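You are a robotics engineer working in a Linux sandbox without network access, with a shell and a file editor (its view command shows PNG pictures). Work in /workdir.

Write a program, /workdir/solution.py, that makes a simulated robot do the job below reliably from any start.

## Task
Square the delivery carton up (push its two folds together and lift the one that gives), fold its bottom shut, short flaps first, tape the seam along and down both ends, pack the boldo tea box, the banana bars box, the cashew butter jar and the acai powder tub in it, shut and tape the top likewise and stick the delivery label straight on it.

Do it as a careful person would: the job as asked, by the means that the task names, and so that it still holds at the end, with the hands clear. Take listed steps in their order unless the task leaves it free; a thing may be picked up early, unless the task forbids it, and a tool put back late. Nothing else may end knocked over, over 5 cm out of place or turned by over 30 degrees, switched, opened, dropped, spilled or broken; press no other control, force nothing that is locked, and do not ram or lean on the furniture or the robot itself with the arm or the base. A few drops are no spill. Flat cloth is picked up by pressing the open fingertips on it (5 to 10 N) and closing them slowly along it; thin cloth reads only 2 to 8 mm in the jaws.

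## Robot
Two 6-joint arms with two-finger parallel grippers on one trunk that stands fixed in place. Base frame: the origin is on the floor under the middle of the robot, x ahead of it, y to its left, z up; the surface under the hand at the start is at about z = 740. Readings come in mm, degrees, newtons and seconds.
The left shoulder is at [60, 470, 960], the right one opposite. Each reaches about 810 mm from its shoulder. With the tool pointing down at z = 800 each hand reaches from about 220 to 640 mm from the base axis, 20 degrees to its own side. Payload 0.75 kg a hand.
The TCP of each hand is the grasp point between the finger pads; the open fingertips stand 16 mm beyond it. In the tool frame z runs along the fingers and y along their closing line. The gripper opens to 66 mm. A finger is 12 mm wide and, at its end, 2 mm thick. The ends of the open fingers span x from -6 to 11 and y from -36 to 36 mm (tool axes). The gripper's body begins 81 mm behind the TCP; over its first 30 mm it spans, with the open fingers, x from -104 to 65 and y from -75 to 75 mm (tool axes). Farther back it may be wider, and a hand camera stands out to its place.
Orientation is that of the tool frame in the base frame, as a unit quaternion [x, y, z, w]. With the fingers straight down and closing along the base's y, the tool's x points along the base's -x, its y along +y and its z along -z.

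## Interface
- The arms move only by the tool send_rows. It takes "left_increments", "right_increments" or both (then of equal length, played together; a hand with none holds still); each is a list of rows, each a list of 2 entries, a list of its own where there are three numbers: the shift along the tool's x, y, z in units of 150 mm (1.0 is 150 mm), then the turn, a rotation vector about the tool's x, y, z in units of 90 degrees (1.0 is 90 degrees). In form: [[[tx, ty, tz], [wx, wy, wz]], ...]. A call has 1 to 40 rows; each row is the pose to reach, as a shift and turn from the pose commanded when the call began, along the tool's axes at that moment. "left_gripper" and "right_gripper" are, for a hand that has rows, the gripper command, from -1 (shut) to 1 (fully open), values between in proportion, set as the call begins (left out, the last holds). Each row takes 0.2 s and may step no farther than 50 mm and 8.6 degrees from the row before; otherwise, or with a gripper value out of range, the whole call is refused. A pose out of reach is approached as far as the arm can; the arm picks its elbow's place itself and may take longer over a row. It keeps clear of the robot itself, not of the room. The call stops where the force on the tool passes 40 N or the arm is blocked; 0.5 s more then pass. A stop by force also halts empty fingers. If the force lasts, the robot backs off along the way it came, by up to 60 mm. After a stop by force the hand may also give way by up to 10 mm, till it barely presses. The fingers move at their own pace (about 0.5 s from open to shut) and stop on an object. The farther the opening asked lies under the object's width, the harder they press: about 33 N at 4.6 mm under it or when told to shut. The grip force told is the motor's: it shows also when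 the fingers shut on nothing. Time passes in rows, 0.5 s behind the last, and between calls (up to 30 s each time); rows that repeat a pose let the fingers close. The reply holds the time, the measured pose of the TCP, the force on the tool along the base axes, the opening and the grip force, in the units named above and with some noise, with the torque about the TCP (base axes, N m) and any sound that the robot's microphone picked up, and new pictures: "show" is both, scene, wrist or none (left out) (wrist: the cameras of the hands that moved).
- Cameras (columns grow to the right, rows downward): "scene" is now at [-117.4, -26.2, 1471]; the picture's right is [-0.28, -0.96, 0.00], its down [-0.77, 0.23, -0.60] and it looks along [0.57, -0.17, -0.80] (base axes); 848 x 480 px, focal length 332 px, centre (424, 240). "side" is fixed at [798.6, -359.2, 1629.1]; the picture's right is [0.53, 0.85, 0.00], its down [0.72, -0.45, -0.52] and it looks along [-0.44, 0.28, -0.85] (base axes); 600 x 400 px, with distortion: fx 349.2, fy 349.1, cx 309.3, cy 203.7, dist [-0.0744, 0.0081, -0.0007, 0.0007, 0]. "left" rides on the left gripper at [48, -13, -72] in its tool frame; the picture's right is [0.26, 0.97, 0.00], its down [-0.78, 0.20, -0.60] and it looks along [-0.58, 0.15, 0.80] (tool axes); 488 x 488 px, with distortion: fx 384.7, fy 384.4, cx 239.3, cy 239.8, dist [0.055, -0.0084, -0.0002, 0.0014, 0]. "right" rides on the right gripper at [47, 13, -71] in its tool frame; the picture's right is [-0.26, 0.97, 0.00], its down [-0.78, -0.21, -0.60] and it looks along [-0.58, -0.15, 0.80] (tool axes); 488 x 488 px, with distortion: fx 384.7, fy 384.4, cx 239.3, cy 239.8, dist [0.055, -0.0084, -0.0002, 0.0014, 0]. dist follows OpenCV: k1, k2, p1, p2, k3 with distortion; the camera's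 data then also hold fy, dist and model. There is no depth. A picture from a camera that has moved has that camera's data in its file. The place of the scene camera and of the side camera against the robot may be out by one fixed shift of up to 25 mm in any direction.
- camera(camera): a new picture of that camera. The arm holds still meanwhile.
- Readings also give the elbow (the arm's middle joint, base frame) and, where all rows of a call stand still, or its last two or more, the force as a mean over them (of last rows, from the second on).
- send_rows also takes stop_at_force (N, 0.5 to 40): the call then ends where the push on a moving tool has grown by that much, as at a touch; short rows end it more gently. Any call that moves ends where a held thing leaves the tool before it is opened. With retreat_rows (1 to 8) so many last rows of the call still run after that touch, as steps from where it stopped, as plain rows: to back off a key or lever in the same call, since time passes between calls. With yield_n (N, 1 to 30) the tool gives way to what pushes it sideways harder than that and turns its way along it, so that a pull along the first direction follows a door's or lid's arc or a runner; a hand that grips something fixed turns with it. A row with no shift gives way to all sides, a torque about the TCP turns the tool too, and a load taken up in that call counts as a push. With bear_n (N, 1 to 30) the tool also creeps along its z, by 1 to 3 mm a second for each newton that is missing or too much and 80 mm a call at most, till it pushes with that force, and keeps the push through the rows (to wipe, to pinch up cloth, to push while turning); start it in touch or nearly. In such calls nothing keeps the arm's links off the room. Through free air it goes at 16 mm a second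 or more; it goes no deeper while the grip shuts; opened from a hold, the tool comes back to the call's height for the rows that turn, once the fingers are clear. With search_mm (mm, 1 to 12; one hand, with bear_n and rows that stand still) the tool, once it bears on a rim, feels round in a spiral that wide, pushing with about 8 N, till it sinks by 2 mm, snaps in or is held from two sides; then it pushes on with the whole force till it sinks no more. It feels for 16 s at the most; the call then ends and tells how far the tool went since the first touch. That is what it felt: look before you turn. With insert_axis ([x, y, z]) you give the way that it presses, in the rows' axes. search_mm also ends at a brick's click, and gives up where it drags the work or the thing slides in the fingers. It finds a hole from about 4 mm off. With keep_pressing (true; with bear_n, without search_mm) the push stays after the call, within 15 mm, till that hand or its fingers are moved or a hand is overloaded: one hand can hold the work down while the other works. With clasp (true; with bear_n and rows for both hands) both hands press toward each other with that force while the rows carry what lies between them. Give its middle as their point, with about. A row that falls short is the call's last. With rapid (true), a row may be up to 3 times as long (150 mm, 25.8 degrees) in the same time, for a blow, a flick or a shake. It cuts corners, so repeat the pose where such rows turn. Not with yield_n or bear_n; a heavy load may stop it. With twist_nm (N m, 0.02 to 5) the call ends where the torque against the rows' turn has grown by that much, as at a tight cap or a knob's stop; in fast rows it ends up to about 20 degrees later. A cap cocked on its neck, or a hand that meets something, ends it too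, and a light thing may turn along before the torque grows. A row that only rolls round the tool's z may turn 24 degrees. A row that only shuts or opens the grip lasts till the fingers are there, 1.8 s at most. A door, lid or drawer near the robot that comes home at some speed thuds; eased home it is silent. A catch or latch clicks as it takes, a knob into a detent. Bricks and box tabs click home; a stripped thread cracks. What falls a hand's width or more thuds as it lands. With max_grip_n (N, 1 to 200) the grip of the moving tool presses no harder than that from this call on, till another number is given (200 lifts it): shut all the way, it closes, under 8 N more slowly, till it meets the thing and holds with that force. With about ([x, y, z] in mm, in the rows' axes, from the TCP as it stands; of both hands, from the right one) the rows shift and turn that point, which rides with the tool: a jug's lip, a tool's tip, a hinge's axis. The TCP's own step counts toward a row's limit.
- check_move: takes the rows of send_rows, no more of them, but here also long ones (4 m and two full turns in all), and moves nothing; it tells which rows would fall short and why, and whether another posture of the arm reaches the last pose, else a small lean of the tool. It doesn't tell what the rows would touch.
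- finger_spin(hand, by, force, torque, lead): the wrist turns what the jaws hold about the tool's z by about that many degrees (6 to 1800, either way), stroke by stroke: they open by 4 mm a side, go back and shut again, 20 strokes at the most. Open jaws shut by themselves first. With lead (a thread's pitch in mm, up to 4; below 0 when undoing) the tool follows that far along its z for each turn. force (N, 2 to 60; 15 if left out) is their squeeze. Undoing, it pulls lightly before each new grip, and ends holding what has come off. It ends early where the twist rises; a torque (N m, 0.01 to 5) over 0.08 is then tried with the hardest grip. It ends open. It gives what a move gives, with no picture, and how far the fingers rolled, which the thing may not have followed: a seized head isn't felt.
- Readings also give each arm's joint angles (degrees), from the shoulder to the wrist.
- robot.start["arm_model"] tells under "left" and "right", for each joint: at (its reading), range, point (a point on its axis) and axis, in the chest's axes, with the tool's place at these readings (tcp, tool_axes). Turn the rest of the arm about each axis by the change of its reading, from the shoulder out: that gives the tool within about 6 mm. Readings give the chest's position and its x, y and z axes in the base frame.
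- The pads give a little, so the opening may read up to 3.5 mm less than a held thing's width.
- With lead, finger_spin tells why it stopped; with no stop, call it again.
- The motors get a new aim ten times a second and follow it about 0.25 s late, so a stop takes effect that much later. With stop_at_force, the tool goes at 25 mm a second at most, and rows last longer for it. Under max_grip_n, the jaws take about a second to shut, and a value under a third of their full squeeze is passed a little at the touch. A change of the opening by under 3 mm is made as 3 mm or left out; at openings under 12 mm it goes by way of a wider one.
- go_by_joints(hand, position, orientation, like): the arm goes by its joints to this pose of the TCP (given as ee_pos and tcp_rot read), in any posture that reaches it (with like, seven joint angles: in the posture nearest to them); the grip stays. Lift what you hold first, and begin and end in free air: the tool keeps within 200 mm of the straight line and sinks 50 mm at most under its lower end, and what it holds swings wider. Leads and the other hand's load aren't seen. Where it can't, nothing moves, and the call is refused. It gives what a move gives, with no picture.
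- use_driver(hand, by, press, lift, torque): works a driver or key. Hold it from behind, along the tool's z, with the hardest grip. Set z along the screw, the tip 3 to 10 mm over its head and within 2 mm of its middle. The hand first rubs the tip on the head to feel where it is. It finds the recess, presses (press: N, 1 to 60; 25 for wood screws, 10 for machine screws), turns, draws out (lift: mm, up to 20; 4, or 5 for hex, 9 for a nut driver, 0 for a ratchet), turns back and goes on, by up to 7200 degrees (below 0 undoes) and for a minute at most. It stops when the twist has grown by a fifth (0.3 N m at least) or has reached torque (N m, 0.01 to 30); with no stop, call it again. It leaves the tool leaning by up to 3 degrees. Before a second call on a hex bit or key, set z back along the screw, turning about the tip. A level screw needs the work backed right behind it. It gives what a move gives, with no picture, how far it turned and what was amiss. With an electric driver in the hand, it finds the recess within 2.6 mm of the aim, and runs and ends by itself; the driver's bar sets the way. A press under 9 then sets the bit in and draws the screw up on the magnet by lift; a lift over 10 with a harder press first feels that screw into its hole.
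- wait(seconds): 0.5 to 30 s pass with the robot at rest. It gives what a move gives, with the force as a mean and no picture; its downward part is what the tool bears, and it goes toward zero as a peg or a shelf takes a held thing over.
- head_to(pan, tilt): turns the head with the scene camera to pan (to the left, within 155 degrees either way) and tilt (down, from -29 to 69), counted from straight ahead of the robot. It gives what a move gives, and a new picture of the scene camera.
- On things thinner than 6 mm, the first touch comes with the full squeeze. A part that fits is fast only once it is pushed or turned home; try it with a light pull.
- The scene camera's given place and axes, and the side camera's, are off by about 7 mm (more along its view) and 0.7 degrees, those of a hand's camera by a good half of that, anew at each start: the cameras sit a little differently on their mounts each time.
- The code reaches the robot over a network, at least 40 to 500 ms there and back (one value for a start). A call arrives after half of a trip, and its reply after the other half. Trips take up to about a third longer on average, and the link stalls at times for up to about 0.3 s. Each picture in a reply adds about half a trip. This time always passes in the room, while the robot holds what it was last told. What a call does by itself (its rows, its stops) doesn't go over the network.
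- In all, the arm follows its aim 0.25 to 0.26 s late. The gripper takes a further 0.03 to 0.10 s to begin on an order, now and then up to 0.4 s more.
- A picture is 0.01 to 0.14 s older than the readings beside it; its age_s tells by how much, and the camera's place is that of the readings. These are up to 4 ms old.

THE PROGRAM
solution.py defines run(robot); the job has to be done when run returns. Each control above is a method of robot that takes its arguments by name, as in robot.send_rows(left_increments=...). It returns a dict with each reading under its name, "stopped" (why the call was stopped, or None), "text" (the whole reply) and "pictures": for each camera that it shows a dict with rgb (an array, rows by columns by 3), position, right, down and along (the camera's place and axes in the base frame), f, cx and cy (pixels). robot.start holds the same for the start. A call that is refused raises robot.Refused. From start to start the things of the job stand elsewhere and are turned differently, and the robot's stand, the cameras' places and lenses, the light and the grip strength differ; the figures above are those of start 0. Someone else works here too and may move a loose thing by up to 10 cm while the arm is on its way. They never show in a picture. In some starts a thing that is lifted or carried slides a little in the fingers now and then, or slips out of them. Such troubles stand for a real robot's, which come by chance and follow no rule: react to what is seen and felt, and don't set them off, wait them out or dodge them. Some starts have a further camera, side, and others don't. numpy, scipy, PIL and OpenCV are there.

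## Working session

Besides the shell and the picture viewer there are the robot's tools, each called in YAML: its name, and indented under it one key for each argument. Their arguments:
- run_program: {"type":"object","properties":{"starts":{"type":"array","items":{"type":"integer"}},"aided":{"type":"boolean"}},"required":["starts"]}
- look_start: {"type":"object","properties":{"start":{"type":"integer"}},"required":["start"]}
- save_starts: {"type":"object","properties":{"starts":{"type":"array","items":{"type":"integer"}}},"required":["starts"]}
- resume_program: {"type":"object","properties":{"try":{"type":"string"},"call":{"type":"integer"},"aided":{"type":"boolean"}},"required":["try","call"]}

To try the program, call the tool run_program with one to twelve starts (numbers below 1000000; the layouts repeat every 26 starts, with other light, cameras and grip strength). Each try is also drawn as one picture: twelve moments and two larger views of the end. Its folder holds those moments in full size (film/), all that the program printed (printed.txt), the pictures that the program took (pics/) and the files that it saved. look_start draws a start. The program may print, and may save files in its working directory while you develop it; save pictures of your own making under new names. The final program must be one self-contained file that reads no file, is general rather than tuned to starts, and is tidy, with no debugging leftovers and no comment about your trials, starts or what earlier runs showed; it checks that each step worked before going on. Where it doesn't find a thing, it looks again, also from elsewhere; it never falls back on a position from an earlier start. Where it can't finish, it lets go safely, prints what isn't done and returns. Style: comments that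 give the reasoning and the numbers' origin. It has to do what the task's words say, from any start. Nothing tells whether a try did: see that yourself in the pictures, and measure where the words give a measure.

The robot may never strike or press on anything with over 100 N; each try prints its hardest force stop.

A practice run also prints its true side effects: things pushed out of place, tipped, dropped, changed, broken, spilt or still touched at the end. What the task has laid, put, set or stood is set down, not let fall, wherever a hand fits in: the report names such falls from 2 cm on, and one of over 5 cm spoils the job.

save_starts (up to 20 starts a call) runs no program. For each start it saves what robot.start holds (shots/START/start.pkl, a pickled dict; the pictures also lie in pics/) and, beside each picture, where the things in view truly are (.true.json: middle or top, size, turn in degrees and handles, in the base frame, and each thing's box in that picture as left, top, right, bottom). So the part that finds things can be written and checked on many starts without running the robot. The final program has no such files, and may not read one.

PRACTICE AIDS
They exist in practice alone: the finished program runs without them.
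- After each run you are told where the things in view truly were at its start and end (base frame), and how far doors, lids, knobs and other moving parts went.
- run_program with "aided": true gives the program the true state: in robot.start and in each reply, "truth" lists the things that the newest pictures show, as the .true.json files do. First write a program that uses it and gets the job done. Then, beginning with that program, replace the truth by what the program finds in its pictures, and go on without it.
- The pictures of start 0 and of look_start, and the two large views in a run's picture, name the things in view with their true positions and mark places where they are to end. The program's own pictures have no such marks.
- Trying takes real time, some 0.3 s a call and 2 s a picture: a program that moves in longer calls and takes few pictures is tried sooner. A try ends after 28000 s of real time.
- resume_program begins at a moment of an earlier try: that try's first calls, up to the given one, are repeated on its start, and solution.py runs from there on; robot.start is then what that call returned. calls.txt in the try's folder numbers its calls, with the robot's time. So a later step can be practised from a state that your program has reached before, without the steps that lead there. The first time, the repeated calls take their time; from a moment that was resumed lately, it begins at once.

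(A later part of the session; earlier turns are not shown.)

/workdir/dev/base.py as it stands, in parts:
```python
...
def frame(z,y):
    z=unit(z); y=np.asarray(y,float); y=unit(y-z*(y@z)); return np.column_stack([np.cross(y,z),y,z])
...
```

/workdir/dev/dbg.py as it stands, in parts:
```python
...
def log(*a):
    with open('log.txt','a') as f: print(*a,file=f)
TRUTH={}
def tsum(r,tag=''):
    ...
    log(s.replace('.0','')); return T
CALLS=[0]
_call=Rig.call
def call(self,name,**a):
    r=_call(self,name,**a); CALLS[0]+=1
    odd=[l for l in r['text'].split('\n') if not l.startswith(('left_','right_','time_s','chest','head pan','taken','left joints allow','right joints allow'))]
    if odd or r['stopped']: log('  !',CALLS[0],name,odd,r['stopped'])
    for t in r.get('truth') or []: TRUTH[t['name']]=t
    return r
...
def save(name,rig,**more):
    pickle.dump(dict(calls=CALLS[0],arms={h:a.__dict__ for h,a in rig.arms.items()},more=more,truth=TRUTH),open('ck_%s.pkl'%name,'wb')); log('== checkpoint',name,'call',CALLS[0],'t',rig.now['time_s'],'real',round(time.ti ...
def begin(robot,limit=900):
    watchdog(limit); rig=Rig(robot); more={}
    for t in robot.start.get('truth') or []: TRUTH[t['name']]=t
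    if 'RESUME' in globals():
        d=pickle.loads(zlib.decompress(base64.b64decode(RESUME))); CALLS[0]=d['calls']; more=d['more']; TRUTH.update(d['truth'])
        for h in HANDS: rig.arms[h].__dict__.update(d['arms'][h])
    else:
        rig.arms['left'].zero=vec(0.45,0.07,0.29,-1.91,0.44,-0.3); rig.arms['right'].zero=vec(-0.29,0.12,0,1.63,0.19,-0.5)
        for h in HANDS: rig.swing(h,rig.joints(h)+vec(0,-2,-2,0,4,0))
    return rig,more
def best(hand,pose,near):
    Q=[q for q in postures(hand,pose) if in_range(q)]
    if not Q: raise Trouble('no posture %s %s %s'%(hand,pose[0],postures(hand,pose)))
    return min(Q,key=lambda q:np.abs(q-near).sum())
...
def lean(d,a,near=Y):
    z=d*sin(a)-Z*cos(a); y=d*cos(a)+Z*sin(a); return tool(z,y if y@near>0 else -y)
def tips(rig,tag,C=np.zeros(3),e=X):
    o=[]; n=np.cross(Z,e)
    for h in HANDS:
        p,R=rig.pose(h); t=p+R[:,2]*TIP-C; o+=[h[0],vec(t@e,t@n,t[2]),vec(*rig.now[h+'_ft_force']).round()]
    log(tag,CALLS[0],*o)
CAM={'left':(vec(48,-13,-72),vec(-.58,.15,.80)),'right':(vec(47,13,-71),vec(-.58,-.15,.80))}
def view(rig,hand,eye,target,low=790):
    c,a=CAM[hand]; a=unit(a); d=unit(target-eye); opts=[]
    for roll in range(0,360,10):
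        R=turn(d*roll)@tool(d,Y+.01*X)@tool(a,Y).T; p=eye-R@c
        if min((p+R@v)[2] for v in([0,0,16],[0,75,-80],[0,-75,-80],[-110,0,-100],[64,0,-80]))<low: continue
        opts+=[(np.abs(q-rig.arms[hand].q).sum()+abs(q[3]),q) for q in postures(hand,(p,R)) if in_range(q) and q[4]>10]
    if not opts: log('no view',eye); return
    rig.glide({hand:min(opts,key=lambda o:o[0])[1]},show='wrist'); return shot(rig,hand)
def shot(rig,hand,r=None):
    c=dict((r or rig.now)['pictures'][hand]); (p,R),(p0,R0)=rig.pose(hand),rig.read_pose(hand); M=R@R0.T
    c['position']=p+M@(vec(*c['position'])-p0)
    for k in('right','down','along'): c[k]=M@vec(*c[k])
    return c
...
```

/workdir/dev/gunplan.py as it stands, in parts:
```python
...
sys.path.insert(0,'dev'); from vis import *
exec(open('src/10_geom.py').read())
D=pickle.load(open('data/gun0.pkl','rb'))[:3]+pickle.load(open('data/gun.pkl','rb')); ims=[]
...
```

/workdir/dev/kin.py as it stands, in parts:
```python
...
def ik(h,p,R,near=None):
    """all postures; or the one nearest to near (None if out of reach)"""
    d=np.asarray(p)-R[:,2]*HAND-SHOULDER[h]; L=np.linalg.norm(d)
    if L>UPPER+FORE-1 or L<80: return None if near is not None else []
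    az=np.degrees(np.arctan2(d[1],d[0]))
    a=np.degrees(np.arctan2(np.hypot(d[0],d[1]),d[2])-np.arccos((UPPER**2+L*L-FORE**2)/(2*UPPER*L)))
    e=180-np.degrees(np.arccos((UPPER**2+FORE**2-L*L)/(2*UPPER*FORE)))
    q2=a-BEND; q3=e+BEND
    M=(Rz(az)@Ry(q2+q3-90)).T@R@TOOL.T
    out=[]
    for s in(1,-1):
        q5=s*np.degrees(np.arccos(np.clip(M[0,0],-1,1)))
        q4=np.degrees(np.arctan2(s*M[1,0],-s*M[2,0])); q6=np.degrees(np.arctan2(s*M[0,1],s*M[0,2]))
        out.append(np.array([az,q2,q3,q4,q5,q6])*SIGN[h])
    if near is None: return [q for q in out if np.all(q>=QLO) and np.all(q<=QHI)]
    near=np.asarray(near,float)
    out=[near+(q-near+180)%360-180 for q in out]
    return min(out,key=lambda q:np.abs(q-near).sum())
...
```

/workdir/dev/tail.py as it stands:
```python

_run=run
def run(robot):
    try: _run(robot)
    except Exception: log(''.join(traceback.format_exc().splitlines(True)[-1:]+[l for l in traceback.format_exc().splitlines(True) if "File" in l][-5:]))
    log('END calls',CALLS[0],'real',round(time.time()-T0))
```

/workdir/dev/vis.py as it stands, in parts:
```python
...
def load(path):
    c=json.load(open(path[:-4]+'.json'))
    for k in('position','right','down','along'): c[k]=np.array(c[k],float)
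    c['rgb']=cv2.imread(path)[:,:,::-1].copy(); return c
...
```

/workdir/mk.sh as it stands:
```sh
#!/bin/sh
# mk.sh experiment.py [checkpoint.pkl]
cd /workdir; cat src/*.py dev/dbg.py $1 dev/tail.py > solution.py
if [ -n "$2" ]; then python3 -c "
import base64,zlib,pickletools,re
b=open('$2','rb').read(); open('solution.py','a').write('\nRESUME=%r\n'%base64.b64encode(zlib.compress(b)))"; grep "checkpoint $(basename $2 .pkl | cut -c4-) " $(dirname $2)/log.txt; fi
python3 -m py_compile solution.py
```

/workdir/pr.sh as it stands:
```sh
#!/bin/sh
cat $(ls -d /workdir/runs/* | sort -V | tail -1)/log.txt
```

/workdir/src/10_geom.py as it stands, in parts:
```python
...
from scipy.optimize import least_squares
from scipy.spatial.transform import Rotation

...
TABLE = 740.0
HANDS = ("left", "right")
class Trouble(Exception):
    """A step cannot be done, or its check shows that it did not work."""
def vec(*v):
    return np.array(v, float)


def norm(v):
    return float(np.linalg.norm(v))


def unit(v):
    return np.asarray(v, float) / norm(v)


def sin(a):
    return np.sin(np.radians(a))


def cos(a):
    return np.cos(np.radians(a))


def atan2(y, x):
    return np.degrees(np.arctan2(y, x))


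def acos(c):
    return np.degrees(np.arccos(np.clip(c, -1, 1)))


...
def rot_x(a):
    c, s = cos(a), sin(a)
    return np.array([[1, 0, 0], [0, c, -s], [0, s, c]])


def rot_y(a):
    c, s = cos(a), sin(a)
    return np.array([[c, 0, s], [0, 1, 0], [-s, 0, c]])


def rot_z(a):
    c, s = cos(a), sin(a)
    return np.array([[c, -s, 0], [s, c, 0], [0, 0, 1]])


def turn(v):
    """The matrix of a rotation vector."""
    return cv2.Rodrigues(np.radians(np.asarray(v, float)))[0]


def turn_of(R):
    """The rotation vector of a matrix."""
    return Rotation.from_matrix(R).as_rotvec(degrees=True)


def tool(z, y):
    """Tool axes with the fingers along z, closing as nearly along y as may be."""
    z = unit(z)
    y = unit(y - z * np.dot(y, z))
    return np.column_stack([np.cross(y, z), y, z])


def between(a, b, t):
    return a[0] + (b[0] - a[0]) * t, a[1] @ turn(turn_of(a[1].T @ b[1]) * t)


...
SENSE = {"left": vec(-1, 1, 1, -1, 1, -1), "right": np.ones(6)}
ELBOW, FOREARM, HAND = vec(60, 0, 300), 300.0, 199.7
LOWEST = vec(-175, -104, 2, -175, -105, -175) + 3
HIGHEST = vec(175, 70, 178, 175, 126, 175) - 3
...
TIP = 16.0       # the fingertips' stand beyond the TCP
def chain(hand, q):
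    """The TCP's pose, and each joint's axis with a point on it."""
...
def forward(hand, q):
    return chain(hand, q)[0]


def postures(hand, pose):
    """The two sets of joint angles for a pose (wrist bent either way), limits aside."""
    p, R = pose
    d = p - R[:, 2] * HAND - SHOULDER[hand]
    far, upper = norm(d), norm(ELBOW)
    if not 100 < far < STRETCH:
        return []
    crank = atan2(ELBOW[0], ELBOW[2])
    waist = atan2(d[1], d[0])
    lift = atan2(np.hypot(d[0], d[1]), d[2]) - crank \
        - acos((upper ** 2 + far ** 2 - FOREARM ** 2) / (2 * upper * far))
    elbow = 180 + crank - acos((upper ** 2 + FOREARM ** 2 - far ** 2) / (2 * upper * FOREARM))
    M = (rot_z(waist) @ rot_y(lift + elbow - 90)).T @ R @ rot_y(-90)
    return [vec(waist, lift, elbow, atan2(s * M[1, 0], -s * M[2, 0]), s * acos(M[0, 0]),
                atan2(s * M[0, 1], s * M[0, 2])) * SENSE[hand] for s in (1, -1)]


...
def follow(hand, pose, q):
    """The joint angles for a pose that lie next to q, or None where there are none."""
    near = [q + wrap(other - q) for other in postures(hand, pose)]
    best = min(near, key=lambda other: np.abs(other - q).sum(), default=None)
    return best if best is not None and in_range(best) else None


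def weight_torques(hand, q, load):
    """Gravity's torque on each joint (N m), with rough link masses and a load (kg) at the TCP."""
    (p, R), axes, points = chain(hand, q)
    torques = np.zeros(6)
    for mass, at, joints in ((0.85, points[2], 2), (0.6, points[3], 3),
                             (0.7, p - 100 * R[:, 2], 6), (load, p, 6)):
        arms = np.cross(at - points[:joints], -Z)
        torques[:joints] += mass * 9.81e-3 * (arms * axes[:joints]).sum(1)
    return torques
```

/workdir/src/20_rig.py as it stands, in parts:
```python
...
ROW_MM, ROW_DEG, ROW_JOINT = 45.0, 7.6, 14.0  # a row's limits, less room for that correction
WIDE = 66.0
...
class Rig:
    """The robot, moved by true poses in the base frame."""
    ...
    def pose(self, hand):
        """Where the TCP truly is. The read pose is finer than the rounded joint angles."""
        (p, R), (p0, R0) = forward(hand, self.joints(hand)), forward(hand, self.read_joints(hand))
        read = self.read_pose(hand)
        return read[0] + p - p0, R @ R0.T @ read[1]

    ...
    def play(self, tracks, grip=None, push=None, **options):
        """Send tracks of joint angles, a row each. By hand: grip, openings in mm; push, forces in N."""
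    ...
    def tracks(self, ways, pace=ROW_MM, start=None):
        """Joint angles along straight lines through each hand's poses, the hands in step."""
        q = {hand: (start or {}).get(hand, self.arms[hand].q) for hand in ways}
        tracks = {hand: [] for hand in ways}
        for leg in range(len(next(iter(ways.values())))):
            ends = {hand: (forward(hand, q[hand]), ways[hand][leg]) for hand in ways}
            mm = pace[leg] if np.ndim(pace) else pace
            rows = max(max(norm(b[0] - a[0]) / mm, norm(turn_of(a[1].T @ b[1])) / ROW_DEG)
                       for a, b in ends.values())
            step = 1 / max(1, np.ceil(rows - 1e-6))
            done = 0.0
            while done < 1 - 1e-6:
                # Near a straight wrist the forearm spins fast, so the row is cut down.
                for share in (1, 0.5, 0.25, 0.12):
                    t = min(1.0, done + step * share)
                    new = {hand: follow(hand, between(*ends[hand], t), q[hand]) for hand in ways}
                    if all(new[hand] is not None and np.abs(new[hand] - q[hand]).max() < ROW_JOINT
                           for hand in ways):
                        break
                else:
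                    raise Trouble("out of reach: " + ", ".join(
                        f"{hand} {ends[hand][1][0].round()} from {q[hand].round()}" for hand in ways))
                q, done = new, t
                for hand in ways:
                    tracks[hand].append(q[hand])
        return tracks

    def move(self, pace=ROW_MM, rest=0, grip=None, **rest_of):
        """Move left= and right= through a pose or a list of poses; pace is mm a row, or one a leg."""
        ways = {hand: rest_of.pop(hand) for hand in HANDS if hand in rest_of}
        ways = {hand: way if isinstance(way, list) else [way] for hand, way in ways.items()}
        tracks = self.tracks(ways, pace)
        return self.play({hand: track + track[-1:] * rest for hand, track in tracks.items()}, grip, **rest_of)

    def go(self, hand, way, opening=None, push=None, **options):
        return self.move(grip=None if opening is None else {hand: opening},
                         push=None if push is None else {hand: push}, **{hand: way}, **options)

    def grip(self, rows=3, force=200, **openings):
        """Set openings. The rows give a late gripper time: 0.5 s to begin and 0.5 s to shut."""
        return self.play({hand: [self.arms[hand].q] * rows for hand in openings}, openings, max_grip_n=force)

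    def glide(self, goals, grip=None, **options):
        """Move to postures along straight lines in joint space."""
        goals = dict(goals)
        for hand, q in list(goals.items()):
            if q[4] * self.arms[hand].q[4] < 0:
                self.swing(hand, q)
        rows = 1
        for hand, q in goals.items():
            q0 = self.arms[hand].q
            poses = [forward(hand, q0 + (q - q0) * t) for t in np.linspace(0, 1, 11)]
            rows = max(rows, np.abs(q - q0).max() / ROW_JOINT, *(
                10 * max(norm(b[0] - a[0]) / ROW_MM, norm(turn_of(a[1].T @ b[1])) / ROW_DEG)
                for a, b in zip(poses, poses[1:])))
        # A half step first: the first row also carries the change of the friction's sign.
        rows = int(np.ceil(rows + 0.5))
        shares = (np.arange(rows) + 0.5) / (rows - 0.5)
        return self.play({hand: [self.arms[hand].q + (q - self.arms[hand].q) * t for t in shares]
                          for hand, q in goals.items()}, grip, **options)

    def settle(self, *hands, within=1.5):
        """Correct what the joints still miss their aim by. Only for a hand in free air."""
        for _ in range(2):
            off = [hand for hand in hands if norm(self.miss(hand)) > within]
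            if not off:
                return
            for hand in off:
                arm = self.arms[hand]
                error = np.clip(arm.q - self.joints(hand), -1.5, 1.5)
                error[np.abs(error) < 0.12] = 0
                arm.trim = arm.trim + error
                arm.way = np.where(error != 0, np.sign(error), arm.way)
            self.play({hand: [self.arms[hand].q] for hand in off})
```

View /workdir/v/a.png

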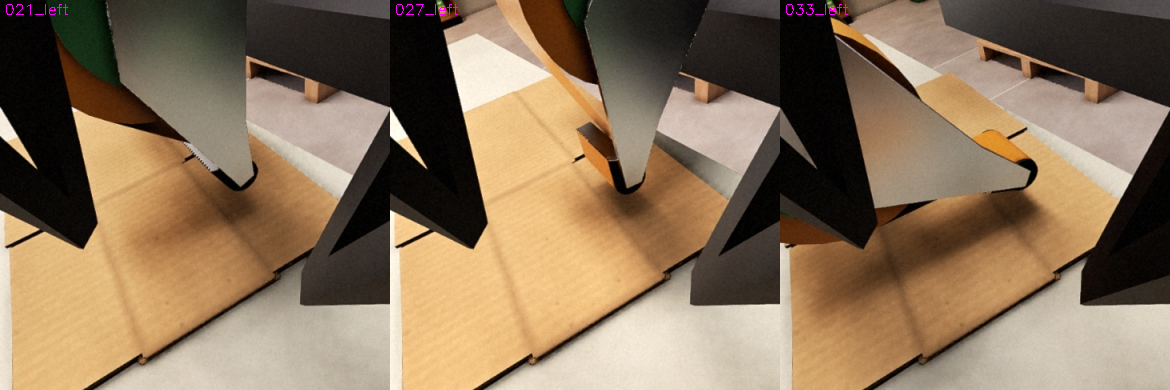

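```bash
cd /workdir
python3 - <<'E'
s=open('src/10_geom.py').read()
s=s.replace('''def postures(hand, pose):
    """The two sets of joint angles for a pose (wrist bent either way), limits aside."""''','''def posture(hand, pose):
    """The joint angles for a pose, or None where it is out of reach."""''').replace('''        return []
    crank''','''        return None
    crank''')
a=s.index('    return [vec(waist, lift'); b=s.index('def weight_torques')
s=s[:a]+'''    q = vec(waist, lift, elbow, atan2(M[1, 0], -M[2, 0]), acos(M[0, 0]), atan2(M[0, 1], M[0, 2])) * SENSE[hand]
    return q if np.all(q >= LOWEST) and np.all(q <= HIGHEST) else None


'''+s[b:]
s=s.replace("LOWEST = vec(-175, -104, 2, -175, -105, -175) + 3","LOWEST = vec(-175, -104, 2, -175, 5, -175) + 3  # the wrist stays bent: rows fall short where it is straight")
s=s.replace("from scipy.spatial.transform","from scipy.sparse.csgraph import dijkstra\nfrom scipy.spatial.distance import cdist\nfrom scipy.spatial.transform")
s=s.replace('''def between(a, b, t):''','''def leaning(toward, lean, roll=0):
    """Tool axes with the fingers leant from straight down toward a level direction.

    Without roll they close in the plane of the lean.
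    """
    return tool(toward * sin(lean) - Z * cos(lean), toward * cos(lean) + Z * sin(lean)) @ rot_z(roll)


def tip_at(p, R):
    """The pose that has the middle between the fingertips at p."""
    return p - R[:, 2] * TIP, R


def shifted(pose, by):
    return pose[0] + by, pose[1]


def between(a, b, t):''')
open('src/10_geom.py','w').write(s)
s=open('src/20_rig.py').read()
s=s.replace("follow(hand, between(*ends[hand], t), q[hand])","posture(hand, between(*ends[hand], t))")
a=s.index('    def glide('); b=s.index('    def settle(')
s=s[:a]+s[b:]
open('src/20_rig.py','w').write(s)
s=open('dev/dbg.py').read()
a=s.index('def best('); b=s.index('def tips(')
s=s[:a]+s[b:]
a=s.index('def view('); b=s.index('def shot(')
s=s[:a]+'''def view(rig,hand,eye,target):
    c,a=CAM[hand]; d=unit(target-eye); Rs=[turn(d*roll)@tool(d,Y+.01*X)@tool(a,Y).T for roll in range(0,360,10)]
    rig.travel(**{hand:rig.choose(hand,[[(eye-R@c,R)] for R in Rs])[0]},show='wrist'); return shot(rig,hand)
'''+s[b:]
s=s.replace("rig=Rig(robot)","rig=Room(robot)").replace("more=more,truth=TRUTH)","more=more,truth=TRUTH,boxes=rig.boxes)").replace("TRUTH.update(d['truth'])","TRUTH.update(d['truth']); rig.boxes=d.get('boxes',rig.boxes)")
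s+='''def true_room(rig):
    for n,t in TRUTH.items():
        if 'size' in t and 'centre' in t and 'carton' not in n: rig.boxes[n]=[(vec(*t['centre']),rot_z(t['yaw']),vec(*t['size'])/2)]
_choose=Room.choose
def choose(self,hand,ways,*a,**k):
    ways=list(ways); w=_choose(self,hand,ways,*a,**k); log('  chose',hand,[i for i,v in enumerate(ways) if v is w],'of',len(ways),'gap %.0f'%self.judge(hand,w,*a,**{n:v for n,v in k.items() if n!='least'})[0],posture(hand,w[0]).round()); return w
Room.choose=choose
'''
open('dev/dbg.py','w').write(s)
E
cat > src/25_room.py <<'E'
# ------------------------------------------------------------- keeping clear
def hand_spheres():
    """Spheres that fill the hand as the scene camera shows it: x, y, z, radius, and the finger's side."""
    spheres = []
    for side, z in itertools.product((-1, 1), np.arange(14, -78, -9)):
        wide, thick = min(5 + 0.31 * (TIP - z), 27), min(2 + 0.41 * (TIP - z), 27)
        r = min(thick / 2, 7)
        spheres += [(x * (wide - r), side * (thick - r), z, r, side) for x in (-1, 0, 1)]
    spheres += [(x, y, -88, 13, 0) for x in (-15, 15) for y in np.linspace(-66, 66, 9)]  # the rail
    spheres += [(-15, 0, -122, 34, 0), (-55, 0, -125, 18, 0), (-90, 0, -118, 28, 0)]     # motor and bracket
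    spheres += [(52, y, -84, 15, 0) for y in (-12, 12)] + [(0, 0, -160, 35, 0)]          # camera and wrist
    return np.array(spheres)


HAND_SPHERES = hand_spheres()
ROOMY = 20.0  # a gap that covers the errors of sight and of the soft joints in fast moves


def box_gaps(points, boxes):
    """Each point's distance from the nearest box (middle, axes, half sizes); below 0 inside."""
    middle, axes, half = (np.array(part) for part in zip(*boxes))
    out = np.abs((points - middle[:, None]) @ axes) - half[:, None]
    return (np.linalg.norm(np.maximum(out, 0), axis=2) + np.minimum(out.max(2), 0)).min(0)


def rows_between(hand, a, b):
    """Joint angles, a row each, along the straight line in joint space from a to b."""
    poses = [forward(hand, a + (b - a) * t) for t in np.linspace(0, 1, 7)]
    rows = max(np.abs(b - a).max() / ROW_JOINT, *(
        6 * max(norm(v[0] - u[0]) / ROW_MM, norm(turn_of(u[1].T @ v[1])) / ROW_DEG) for u, v in zip(poses, poses[1:])))
    return list(np.linspace(a, b, int(rows) + 2)[1:])


class Room(Rig):
    """The robot among the things that it knows of, each a list of boxes."""

    def __init__(self, robot):
        super().__init__(robot)
        self.boxes = {"table": [(vec(700, 0, TABLE - 50), np.eye(3), vec(900, 1500, 50))],
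                      "platform": [(vec(-115, 0, 725), np.eye(3), vec(300, 700, 100))]}
        self.held = {hand: np.zeros((0, 5)) for hand in HANDS}  # spheres of what a hand carries
        self.dice = np.random.default_rng(0)

    def spheres(self, hand, q, opening):
        (p, R), _, points = chain(hand, q)
        own = np.vstack([HAND_SPHERES, self.held[hand]])
        links = np.vstack([np.linspace(points[3], points[2], 9), np.linspace(points[2], points[1], 6)[1:-1]])
        return (np.vstack([p + (own[:, :3] + own[:, 4:] * Y * opening / 2) @ R.T, links]),
                np.r_[own[:, 3], np.full(len(links), 38.0)])

    def gauge(self, hand, opening=None, skip=()):
        """A function that tells a posture's gap to the things and the other arm, but for those to skip."""
        opening = self.opening(hand) if opening is None else opening
        boxes = [box for name, group in self.boxes.items() if name not in skip for box in group]
        others = [self.spheres(h, self.arms[h].q, self.opening(h)) for h in HANDS if h != hand and h not in skip]

        def gap(q):
            points, radii = self.spheres(hand, q, opening)
            gaps = box_gaps(points, boxes)
            for at, size in others:
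                gaps = np.minimum(gaps, (cdist(points, at) - size).min(1))
            return (gaps - radii).min()
        return gap

    def judge(self, hand, way, opening=None, skip=()):
        """The least gap along a list of poses, and how awkward its postures are."""
        q = posture(hand, way[0])
        if q is None or any(posture(hand, pose) is None for pose in way[1:]):
            return -np.inf, 0
        try:
            track = np.array(self.tracks({hand: way}, 25, {hand: q})[hand])
        except Trouble:
            return -np.inf, 0
        straight = max(0, 30 - track[:, 4].min()) + max(0, 55 - track[:, 2].min())
        twisted = max(0, np.abs(track[:, [3, 5]]).max() - 155)
        far = np.abs(q - self.arms[hand].q).max()
        return min(map(self.gauge(hand, opening, skip), track)), 0.3 * (straight + twisted) + 0.02 * far

    def choose(self, hand, ways, opening=None, skip=(), least=3.0):
        """Of several lists of poses that would do, the one with most room; the earlier, the better liked."""
        best, best_score = None, -np.inf
        for rank, way in enumerate(ways):
            if best_score > ROOMY - 0.1 * rank:
                break
            gap, awkward = self.judge(hand, way, opening, skip)
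            score = min(gap, ROOMY) - awkward - 0.1 * rank
            if gap >= least and score > best_score:
                best, best_score = way, score
        if best is None:
            raise Trouble(f"the {hand} hand has no room or reach for its next move")
        return best

    def route(self, hand, goal, opening):
        """Rows to a posture: the shortest chain of free joint moves by way of poses above and behind both ends."""
        ends = [self.arms[hand].q, goal]
        gap = self.gauge(hand, max(opening, self.opening(hand)))
        tight = [(forward(hand, q)[0], gap(q)) for q in ends]

        def free(q):
            # An end may lie close to things; the gap has to grow from there.
            p = forward(hand, q)[0]
            return gap(q) >= min(ROOMY, *(g - 2 + 0.12 * norm(p - at) for at, g in tight))

        def passable(a, b):
            steps = 2 + int(np.abs(b - a) @ vec(11, 11, 8, 3, 4, 2) / 25)  # mm a degree, each joint
            return all(map(free, self.dice.permutation(np.linspace(a, b, steps))))

        nodes = list(ends)
        for q, back, up in itertools.product(ends, (0, 50, 130), (0, 50, 130, 250)):
            p, R = forward(hand, q)
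            nodes.append(posture(hand, (p - back * R[:, 2] + up * Z, R)) if back or up else None)
        for t in self.dice.random(80):
            q = ends[0] + (goal - ends[0]) * t + self.dice.normal(vec(0, -15, -10, 0, 0, 0), 20)
            nodes.append(np.clip(q, LOWEST + 10, HIGHEST - 10))
        nodes = np.array(ends + [q for q in nodes[2:] if q is not None and free(q)])
        scaled = nodes * vec(2, 2, 1.7, 1, 1, 1)
        cost, passed = cdist(scaled, scaled) + 5, set()
        for _ in range(300):
            length, before = dijkstra(cost, indices=1, return_predecessors=True)
            if np.isinf(length[0]):
                break
            path = [0]
            while path[-1] != 1:
                path.append(before[path[-1]])
            for a, b in zip(path, path[1:]):
                if (a, b) not in passed and not passable(nodes[a], nodes[b]):
                    cost[a, b] = cost[b, a] = np.inf
                    break
                passed.add((a, b))
            else:
                return [q for a, b in zip(path, path[1:]) for q in rows_between(hand, nodes[a], nodes[b])]
        raise Trouble(f"the {hand} arm finds no free way")

    def travel(self, grip=None, **options):
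        """Take left= and right= to poses through free air, together where they keep apart."""
        tracks = {}
        goals = {hand: posture(hand, options.pop(hand)) for hand in list(options) if hand in HANDS}
        for hand, goal in goals.items():
            if goal is None:
                raise Trouble(f"a pose is out of the {hand} arm's reach")
            tracks[hand] = self.route(hand, goal, (grip or {}).get(hand, 0))
        rows = max(map(len, tracks.values()))
        tracks = {hand: track + track[-1:] * (rows - len(track)) for hand, track in tracks.items()}
        if len(tracks) == 2:
            for step in zip(*tracks.values()):
                (a, r), (b, s) = (self.spheres(hand, q, WIDE) for hand, q in zip(tracks, step))
                if (cdist(a, b) - s - r[:, None]).min() < ROOMY:
                    return [self.travel(grip, **{hand: forward(hand, q)}, **options) for hand, q in goals.items()][-1]
        return self.play(tracks, grip, **options)


E
cat > src/40_carton.py <<'E'
# ---------------------------------------------------------------- the carton
# Its measures, taken from pictures: the creases lie on the inner faces, and the
# short flaps hinge one board lower so that the long ones close over them.
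LONG, SHORT, HIGH, BOARD, FLAP, SLOT = 220.0, 150.0, 101.0, 3.5, 76.0, 3.0


def carton_boxes(middle, axes, near=(0, 0), far=(0, 0)):
    """The squared carton's boards. Axes: along the seam, across it, out of the near end.

    near and far: how far the short and the long flaps of each end are folded in.
    """
    boxes = []
    for quarter in range(4):
        wall = axes @ rot_z(90 * quarter)
        long = quarter % 2
        out, wide = ((SHORT, LONG) if long else (LONG, SHORT))
        at = middle + wall[:, 0] * (out + BOARD) / 2
        boxes.append((at, wall, vec(BOARD, wide, HIGH) / 2))
        for end, angles in ((wall, near), (wall @ rot_x(180), far)):
            flap = end @ rot_y(-angles[long])
            hinge = at + end[:, 2] * (HIGH / 2 - BOARD * (1 - long))
            boxes.append((hinge + flap[:, 2] * FLAP / 2, flap, vec(BOARD, wide - 2 * SLOT, FLAP) / 2))
    return boxes


E
cat > dev/e12.py <<'E'
def run(robot):
    rig,m=begin(robot)
    TRUTH['green tape gun']=dict(centre=[471,-591,769],yaw=13,size=[307,125,58]); true_room(rig)
    p0,R0=rig.arms['left'].sent
    for x in(120,170,190,210,230):
        r=robot.check_move(left_increments=[[(R0.T@(vec(x,80,z)-p0)/150).tolist(),[0,0,0]] for z in(970,770)]); CALLS[0]+=1; log(x,r['text'][:150])
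    a=vec(*TRUTH['delivery carton left wall']['pivot']); b=vec(*TRUTH['delivery carton back wall']['pivot']); e=unit((b-a)*[1,1,0]); C=a-e*40; C[2]=740; n=np.cross(Z,e)
    A=np.column_stack([e,n,Z]); rig.boxes['carton']=[(C+75*e+6*Z,A,vec(185,126,6))]
    P=lambda s,z:C+e*s+Z*z
    arc=lambda a,r=150:P(112+r*cos(a),2.3+r*sin(a))
    L=rig.choose('left',[[tip_at(P(s,z),leaning(rot_z(y)@e,42,r)) for s,z in((-125,40),(-120,1),(-112,1))] for y in(20,30,40,10,0,-10) for r in(0,180)],0,('table','carton'))
    R=rig.choose('right',[[tip_at(p,leaning(rot_z(y)@-e,42,r)) for p in(P(275,40),P(268,7.5),P(262,7.5),arc(45),arc(90),arc(135))] for y in(0,-10,-20,-30) for r in(0,180)],0,('table','carton','left'))
    RL,RR=L[0][1],R[0][1]
    rig.travel(left=L[0],right=R[0],grip=dict(left=0,right=0))
    rig.move(left=L[1:3],right=R[1:3],pace=[15,4]); tips(rig,'touch',C,e)
    rig.move(left=[L[2]]*4,right=[tip_at(arc(a),RR) for a in(2,2,6,16)],pace=6,push=dict(left=e*28,right=-e*28),show='scene'); tsum(rig.now)
    if TRUTH['delivery carton left wall']['now']<10: return
    for As,F in(((30,45),14),((60,75,90),6)):
        u=-e*cos(As[1]*.4)-Z*sin(As[1]*.4)
        rig.move(left=[L[2]]*len(As),right=[tip_at(arc(a),RR) for a in As],pace=18,push=dict(left=e*F,right=u*F))
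    rig.move(left=tip_at(P(-140,40),RL),right=tip_at(arc(90),RR),push=dict(right=-5*Z))
    rig.boxes['carton']=carton_boxes(P(0,78.5),np.column_stack([e,Z,-n]))
    rig.travel(left=tip_at(P(-290,200),RL),show='scene'); tsum(rig.now)
    save('held',rig,C=C,e=e)
    way=[arc(105),arc(120),arc(135),P(15,75),P(50,50),P(80,33)]
    for p in way:
        rig.go('right',tip_at(p,RR),pace=15,push=-3*Z,show='scene'); tips(rig,'',C,e); tsum(rig.now)
    rig.go('right',[tip_at(p,RR) for p in(P(80,60),P(85,110),P(105,150),P(115,175))],pace=15,show='scene'); tsum(rig.now)
    save('square',rig,C=C,e=e)
E
./mk.sh dev/e12.py
```

```text
(no output)
```

run_program:
  starts: [0]
  aided: true

```text
start 0: the program ran to its end; ended at 2 s after 7 calls; force stops 0; side effects: none; picture: runs/023_start0/film.png
truly, at the start (base frame, mm): boldo tea box middle [259.0, 185.0, 770.0], turned 67.0 degrees; delivery carton inside top [339.0, -188.0, 818.0], turned -92.0 degrees; banana bars box middle [415.0, 50.0, 761.0], turned -15.0 degrees; cashew butter jar middle [389.0, 217.0, 773.0], turned 52.0 degrees; acai powder tub middle [558.0, -55.0, 777.0], turned 93.0 degrees; delivery label middle [535.0, 95.0, 815.0], turned -87.0 degrees; label feeder middle [561.0, 96.0, 777.0], turned -87.0 degrees; delivery carton back wall middle [379.0, -339.0, 751.0], turned to 178.0 degrees (shut 90.0, open 0.0); delivery carton back top flap middle [467.0, -342.0, 751.0], turned to 0.0 degrees (shut 90.0, open 0.0); delivery carton back bottom flap middle [290.0, -336.0, 751.0], turned to 0.0 degrees (shut 90.0, open 0.0); delivery carton left bottom flap middle [300.0, -152.0, 748.0], turned to 0.0 degrees (shut 90.0, open 0.0); delivery carton left wall middle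 [385.0, -154.0, 748.0], turned to 2.0 degrees (shut 90.0, open 0.0); delivery carton front top flap middle [472.0, -193.0, 742.0], turned to 0.0 degrees (shut 90.0, open 0.0); delivery carton front bottom flap middle [295.0, -187.0, 742.0], turned to 0.0 degrees (shut 90.0, open 0.0); delivery carton left top flap middle [470.0, -157.0, 748.0], turned to 0.0 degrees (shut 90.0, open 0.0); leaflet middle [736.0, -259.0, 873.0], turned -87.0 degrees
truly, at the end (base frame, mm): boldo tea box middle [259.0, 185.0, 770.0], turned 67.0 degrees; delivery carton inside top [339.0, -188.0, 818.0], turned -92.0 degrees; banana bars box middle [415.0, 50.0, 761.0], turned -15.0 degrees; cashew butter jar middle [389.0, 217.0, 773.0], turned 52.0 degrees; acai powder tub middle [558.0, -55.0, 777.0], turned 93.0 degrees; delivery label middle [535.0, 95.0, 815.0], turned -87.0 degrees; label feeder middle [561.0, 96.0, 777.0], turned -87.0 degrees; delivery carton back wall middle [379.0, -339.0, 751.0], turned to 178.0 degrees (shut 90.0, open 0.0); delivery carton back bottom flap middle [290.0, -336.0, 751.0], turned to 0.0 degrees (shut 90.0, open 0.0); delivery carton back top flap middle [467.0, -342.0, 751.0], turned to 0.0 degrees (shut 90.0, open 0.0); delivery carton left bottom flap middle [300.0, -152.0, 748.0], turned to 0.0 degrees (shut 90.0, open 0.0); delivery carton left wall middle [385.0, -154.0, 748.0], turned to 2.0 degrees (shut 90.0, open 0.0); delivery carton front bottom flap middle [295.0, -187.0, 742.0], turned to 0.0 degrees (shut 90.0, open 0.0); delivery carton front top flap middle [472.0, -193.0, 742.0], turned to 0.0 degrees (shut 90.0, open 0.0); delivery carton left top flap middle [470.0, -157.0, 748.0], turned to 0.0 degrees (shut 90.0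, open 0.0); leaflet middle [736.0, -259.0, 873.0], turned -87.0 degrees
truly, parts that move: delivery carton back wall turns from 90 (shut) to 0 (open) degrees: 178 at the start, 178 to 178 on the way, 178 at the end; delivery carton back top flap turns from 90 (shut) to 0 (open) degrees: 0 at the start, 0 to 0 on the way, 0 at the end; delivery carton back bottom flap turns from 90 (shut) to 0 (open) degrees: 0 at the start, 0 to 0 on the way, 0 at the end; delivery carton left bottom flap turns from 90 (shut) to 0 (open) degrees: 0 at the start, 0 to 0 on the way, 0 at the end; delivery carton left wall turns from 90 (shut) to 0 (open) degrees: 2 at the start, 2 to 2 on the way, 2 at the end; delivery carton front top flap turns from 90 (shut) to 0 (open) degrees: 0 at the start, 0 to 0 on the way, 0 at the end; delivery carton front bottom flap turns from 90 (shut) to 0 (open) degrees: 0 at the start, 0 to 0 on the way, 0 at the end; delivery carton left top flap turns from 90 (shut) to 0 (open) degrees: 0 at the start, 0 to 0 on the way, 0 at the end
```

```bash
cd /workdir; ./pr.sh; tail -2 runs/023*/calls.txt
```

```text
120 left hand would fall short: row 2 (row 2: the arm would meet the robot's body; short by 86.0 mm and 0.0 degrees; no clear posture reaches the last pos
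170 left hand would fall short: row 2 (row 2: the arm would meet the robot's body; short by 85.0 mm and 0.0 degrees; no clear posture reaches the last pos
190 left hand would fall short: row 2 (row 2: the arm would meet the robot's body; short by 64.0 mm and 0.0 degrees; no clear posture reaches the last pos
210 every row is in reach
230 every row is in reach
<run_path>.Trouble: the left hand has no room or reach for its next move
  File "solution.py", line 636, in run
  File "solution.py", line 614, in run
  File "solution.py", line 602, in choose
  File "solution.py", line 442, in choose

END calls 7 real 4
6 2.2 s check_move
7 2.4 s check_move
```

```bash
cd /workdir; sed -i 's/"platform": \[(vec(-115, 0, 725), np.eye(3), vec(300, 700, 100))\]}/"platform": [(vec(-112, 0, 742), np.eye(3), vec(300, 700, 100))]}  # as check_move bounds it/' src/25_room.py
cat > dry.py <<'E'
#!/usr/bin/env python3
"""dry.py [start]: runs solution.py on an ideal fake robot (no physics) to catch planning errors"""
import sys,os,pickle,json,glob,numpy as np
s=int(sys.argv[1]) if len(sys.argv)>1 else 0
G={'__name__':'sol','DRY':True}; exec(compile(open('/workdir/solution.py').read(),'solution.py','exec'),G)
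os.makedirs('/tmp/dry',exist_ok=True); os.chdir('/tmp/dry'); open('log.txt','w').close()
class Fake:
    class Refused(Exception): pass
    def __init__(self):
        self.start=pickle.load(open(f'/workdir/shots/{s}/start.pkl','rb'))
        self.start['truth']=[t for f in glob.glob(f'/workdir/shots/{s}/pics/*.true.json') for t in json.load(open(f))['things']]; self.t=0
    def __getattr__(self,name):
        def f(**a):
            r=dict(self.start,truth=[],text='',stopped=None); rig=G['RIG'][0]
            self.t+=.8+.2*len(a.get('left_increments') or a.get('right_increments') or [])+a.get('seconds',0)
            for h in G['HANDS']:
                if h+'_gripper' in a: self.start[h+'_opening']=r[h+'_opening']=33*(a[h+'_gripper']+1)
                if rig.arms[h].q is None: continue
                q=rig.arms[h].q-rig.arms[h].zero; p,R=G['forward'](h,q)
                r[h+'_ee_pos']=p; r[h+'_tcp_rot']=G['Rotation'].from_matrix(R).as_quat(); r[h+'_joint angles']=np.insert(q,2,0)
            r['time_s']=self.t; return r
        return f
for n in('rep','tips','tsum','gtrue'): G[n]=lambda *a,**k:None
G['run'](Fake()); print(open('log.txt').read())
E
chmod +x dry.py
python3 - <<'E'
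s=open('dev/dbg.py').read()
s=s.replace("rig=Room(robot); more={}","rig=Room(robot); more={}; RIG[:]=[rig]").replace("CALLS=[0]","CALLS=[0]; RIG=[]; DRY=globals().get('DRY',False)")
s=s.replace('''    ways=list(ways); w=_choose(self,hand,ways,*a,**k);''','''    ways=list(ways)
    try: w=_choose(self,hand,ways,*a,**k)
    except Trouble:
        k.pop('least',0); J=[self.judge(hand,w,*a,**k)[0] for w in ways]; log('  gaps',np.round(J[:40])); w=ways[int(np.argmax(J))]
        if max(J)>-1e9: why(self,hand,w,*a,**k)
        else: log([posture(hand,p) for p in w])
        raise
    if DRY or 0:''')
s+='''def why(rig,hand,w,opening=None,skip=()):
    names=[n for n in list(rig.boxes)+list(HANDS) if n not in skip and n!=hand]; rig.boxes['_']=[(vec(0,0,-1e4),np.eye(3),vec(1,1,1))]
    for n in names:
        g=rig.gauge(hand,opening,[m for m in list(rig.boxes)+list(HANDS) if m not in(n,'_')]); v=vec(*[g(posture(hand,p)) for p in w])
        if v.min()<10: log('   ',n,v.round())
    del rig.boxes['_']
'''
open('dev/dbg.py','w').write(s)
s=open('dev/e12.py').read()
a=s.index('    p0,R0='); b=s.index('    a=vec(')
s=s[:a]+s[b:]
s=s.replace("['now']<10: return","['now']<10 and not DRY: return")
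open('dev/e12.py','w').write(s)
E
./mk.sh dev/e12.py; ./dry.py
```

```text
  ! 1 go_by_joints [''] None
  ! 2 go_by_joints [''] None
  gaps [-14. -14. -inf -inf -inf -inf -21. -21. -inf -21. -inf -21.]
    banana bars box [ 18. -14. -13.]
sol.Trouble: the left hand has no room or reach for its next move
  File "solution.py", line 646, in run
  File "solution.py", line 624, in run
  File "solution.py", line 603, in choose
  File "solution.py", line 442, in choose

END calls 2 real 0
```

```bash
cd /workdir; sed -i "s/if not l.startswith(('left_'/if l and not l.startswith(('left_'/" dev/dbg.py; python3 - <<'E'
s=open('dev/e12.py').read()
s=s.replace("    a=vec(*TRUTH","""    t=TRUTH['banana bars box']; D=tool(-Z,rot_z(t['yaw'])@Y); g=vec(*t['centre'])+Z*5; d=vec(428,300,g[2])
    rig.travel(left=(g+Z*50,D),show='scene'); t=TRUTH['banana bars box']; D=tool(-Z,rot_z(t['yaw'])@Y); g=vec(*t['centre'])+Z*5
    rig.go('left',[(g+Z*50,D),(g,D)]); rig.grip(left=0,force=24,rows=6); rig.go('left',[(g+Z*100,D),(d+Z*100,D),(d,D)],pace=30); rig.grip(left=66); rig.go('left',(d+Z*120,D),show='scene'); true_room(rig)
    a=vec(*TRUTH""",1)
open('dev/e12.py','w').write(s)
E
./mk.sh dev/e12.py; ./dry.py
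```

```text
  gaps [-14. -14. -inf -inf -inf -inf -21. -21. -inf -21. -inf -21.]
    banana bars box [ 18. -14. -13.]
sol.Trouble: the left hand has no room or reach for its next move
  File "solution.py", line 649, in run
  File "solution.py", line 627, in run
  File "solution.py", line 603, in choose
  File "solution.py", line 442, in choose

END calls 8 real 0
```

```bash
cd /workdir; sed -i "s/show='scene'); true_room(rig)/show='scene'); t['centre']=d-5*Z; true_room(rig)/" dev/e12.py; ./mk.sh dev/e12.py; ./dry.py
```

```text
  chose left [11] of 12 gap 15 [48. 52. 69. 51. 44.  2.]
  gaps [-30. -30. -30. -30. -29. -29. -18. -18.]
    green tape gun [  2. -18. -12.  81. 181. 235.]
sol.Trouble: the right hand has no room or reach for its next move
  File "solution.py", line 649, in run
  File "solution.py", line 628, in run
  File "solution.py", line 603, in choose
  File "solution.py", line 442, in choose

END calls 8 real 0
```

```bash
cd /workdir; cat > src/50_gun.py <<'E'
# -------------------------------------------------------------- the tape gun
# Measured in pictures, in the gun's axes: from the handle toward the nose,
# toward the blade's side, and up the roll's axis. The origin is where the hand
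# grips, on the handle next to the roll, so that the weight has little lever.
ROLL, ROLL_R = vec(80, 27, 0), 53.5
ROLLER, ROLLER_R = vec(185.5, -31.5, 0), 13.0
BLADE = vec(176, -1, 0)
HANDLE_END = vec(-109, 0, 0)
GUN_HALF = 29.0
GUN_TO_TOOL = np.diag([-1.0, 1, -1])


def gun_boxes(p, axes):
    parts = [(ROLL, a, vec(ROLL_R, 0.42 * ROLL_R, GUN_HALF)) for a in (0, 45, 90, 135)]
    parts += [(vec(-44, 0, 0), 0, vec(65, 10, 14)), (vec(160, -9, 0), -35, vec(48, 19, GUN_HALF))]
    return [(p + axes @ at, axes @ rot_z(a), half) for at, a, half in parts]


def gun_spheres():
    """The held gun, in the tool frame."""
    outline = [ROLL + rot_z(a) @ X * (ROLL_R - 13) for a in range(0, 360, 30)]
    outline += [*np.linspace(ROLLER, ROLL, 6)[:4], *np.linspace(HANDLE_END + 10 * X, -25 * X, 5)]
    return np.array([(*GUN_TO_TOOL @ (p + Z * z), 13, 0) for p in outline for z in (-16, 16)])


E
cat >> dev/dbg.py <<'E'
GUN0=(vec(471,-591,769)+rot_z(13)@vec(-45,-18,0),rot_z(13))
E
sed -i "s/TRUTH\['green tape gun'\]=dict(centre=\[471,-591,769\],yaw=13,size=\[307,125,58\]);/rig.boxes['gun']=gun_boxes(*GUN0);/; s/for y in(0,-10,-20,-30)/for y in(0,-10,-20,-30,10)/" dev/e12.py; sed -i "s/and 'carton' not in n: rig.boxes/and 'carton' not in n and 'gun' not in n: rig.boxes/" dev/dbg.py;  ./mk.sh dev/e12.py; ./dry.py
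```

```text
  chose left [11] of 12 gap 15 [48. 52. 69. 51. 44.  2.]
  chose right [0] of 10 gap 21 [-24.  27. 123.  46.  59. -57.]
== checkpoint held call 15 t 29.400000000000002 real 0
== checkpoint square call 22 t 40.8 real 0
END calls 22 real 0
```

run_program:
  starts: [0]
  aided: true

```text
start 0: the program ran to its end; ended at 15 s after 8 calls; force stops 0; side effects: none; picture: runs/024_start0/film.png
truly, at the start (base frame, mm): boldo tea box middle [259.0, 185.0, 770.0], turned 67.0 degrees; delivery carton inside top [339.0, -188.0, 818.0], turned -92.0 degrees; banana bars box middle [415.0, 50.0, 761.0], turned -15.0 degrees; cashew butter jar middle [389.0, 217.0, 773.0], turned 52.0 degrees; acai powder tub middle [558.0, -55.0, 777.0], turned 93.0 degrees; delivery label middle [535.0, 95.0, 815.0], turned -87.0 degrees; label feeder middle [561.0, 96.0, 777.0], turned -87.0 degrees; delivery carton back wall middle [379.0, -339.0, 751.0], turned to 178.0 degrees (shut 90.0, open 0.0); delivery carton back top flap middle [467.0, -342.0, 751.0], turned to 0.0 degrees (shut 90.0, open 0.0); delivery carton back bottom flap middle [290.0, -336.0, 751.0], turned to 0.0 degrees (shut 90.0, open 0.0); delivery carton left bottom flap middle [300.0, -152.0, 748.0], turned to 0.0 degrees (shut 90.0, open 0.0); delivery carton left wall middle [385.0, -154.0, 748.0], turned to 2.0 degrees (shut 90.0, open 0.0); delivery carton front top flap middle [472.0, -193.0, 742.0], turned to 0.0 degrees (shut 90.0, open 0.0); delivery carton front bottom flap middle [295.0, -187.0, 742.0], turned to 0.0 degrees (shut 90.0, open 0.0); delivery carton left top flap middle [470.0, -157.0, 748.0], turned to 0.0 degrees (shut 90.0, open 0.0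); leaflet middle [736.0, -259.0, 873.0], turned -87.0 degrees
truly, at the end (base frame, mm): boldo tea box middle [259.0, 185.0, 770.0], turned 67.0 degrees; delivery carton inside top [339.0, -188.0, 818.0], turned -92.0 degrees; banana bars box middle [429.0, 299.0, 761.0], turned -15.0 degrees; cashew butter jar middle [389.0, 217.0, 773.0], turned 52.0 degrees; acai powder tub middle [558.0, -55.0, 777.0], turned 93.0 degrees; delivery label middle [535.0, 95.0, 815.0], turned -87.0 degrees; label feeder middle [561.0, 96.0, 777.0], turned -87.0 degrees; delivery carton back wall middle [379.0, -339.0, 751.0], turned to 178.0 degrees (shut 90.0, open 0.0); delivery carton back bottom flap middle [290.0, -336.0, 751.0], turned to 0.0 degrees (shut 90.0, open 0.0); delivery carton back top flap middle [467.0, -342.0, 751.0], turned to 0.0 degrees (shut 90.0, open 0.0); delivery carton left wall middle [385.0, -154.0, 748.0], turned to 2.0 degrees (shut 90.0, open 0.0); delivery carton front bottom flap middle [295.0, -187.0, 742.0], turned to 0.0 degrees (shut 90.0, open 0.0); delivery carton front top flap middle [472.0, -193.0, 742.0], turned to 0.0 degrees (shut 90.0, open 0.0); delivery carton left bottom flap middle [300.0, -152.0, 748.0], turned to 0.0 degrees (shut 90.0, open 0.0); delivery carton left top flap middle [470.0, -157.0, 748.0], turned to 0.0 degrees (shut 90.0, open 0.0); leaflet middle [736.0, -259.0, 873.0], turned -87.0 degrees
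truly, parts that move: delivery carton back wall turns from 90 (shut) to 0 (open) degrees: 178 at the start, 178 to 178 on the way, 178 at the end; delivery carton back top flap turns from 90 (shut) to 0 (open) degrees: 0 at the start, 0 to 0 on the way, 0 at the end; delivery carton back bottom flap turns from 90 (shut) to 0 (open) degrees: 0 at the start, 0 to 0 on the way, 0 at the end; delivery carton left bottom flap turns from 90 (shut) to 0 (open) degrees: 0 at the start, 0 to 0 on the way, 0 at the end; delivery carton left wall turns from 90 (shut) to 0 (open) degrees: 2 at the start, 2 to 2 on the way, 2 at the end; delivery carton front top flap turns from 90 (shut) to 0 (open) degrees: 0 at the start, 0 to 0 on the way, 0 at the end; delivery carton front bottom flap turns from 90 (shut) to 0 (open) degrees: 0 at the start, 0 to 0 on the way, 0 at the end; delivery carton left top flap turns from 90 (shut) to 0 (open) degrees: 0 at the start, 0 to 0 on the way, 0 at the end
```

```bash
cd /workdir; ./pr.sh
```

```text
TypeError: 'NoneType' object is not subscriptable
  File "solution.py", line 675, in run
  File "solution.py", line 655, in run

END calls 8 real 29
```

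```bash
cd /workdir; sed -i "s/posture(hand,w\[0\]).round()); return w/posture(hand,w[0]).round())\n    return w/" dev/dbg.py; ./mk.sh dev/e12.py
```

```text
(no output)
```

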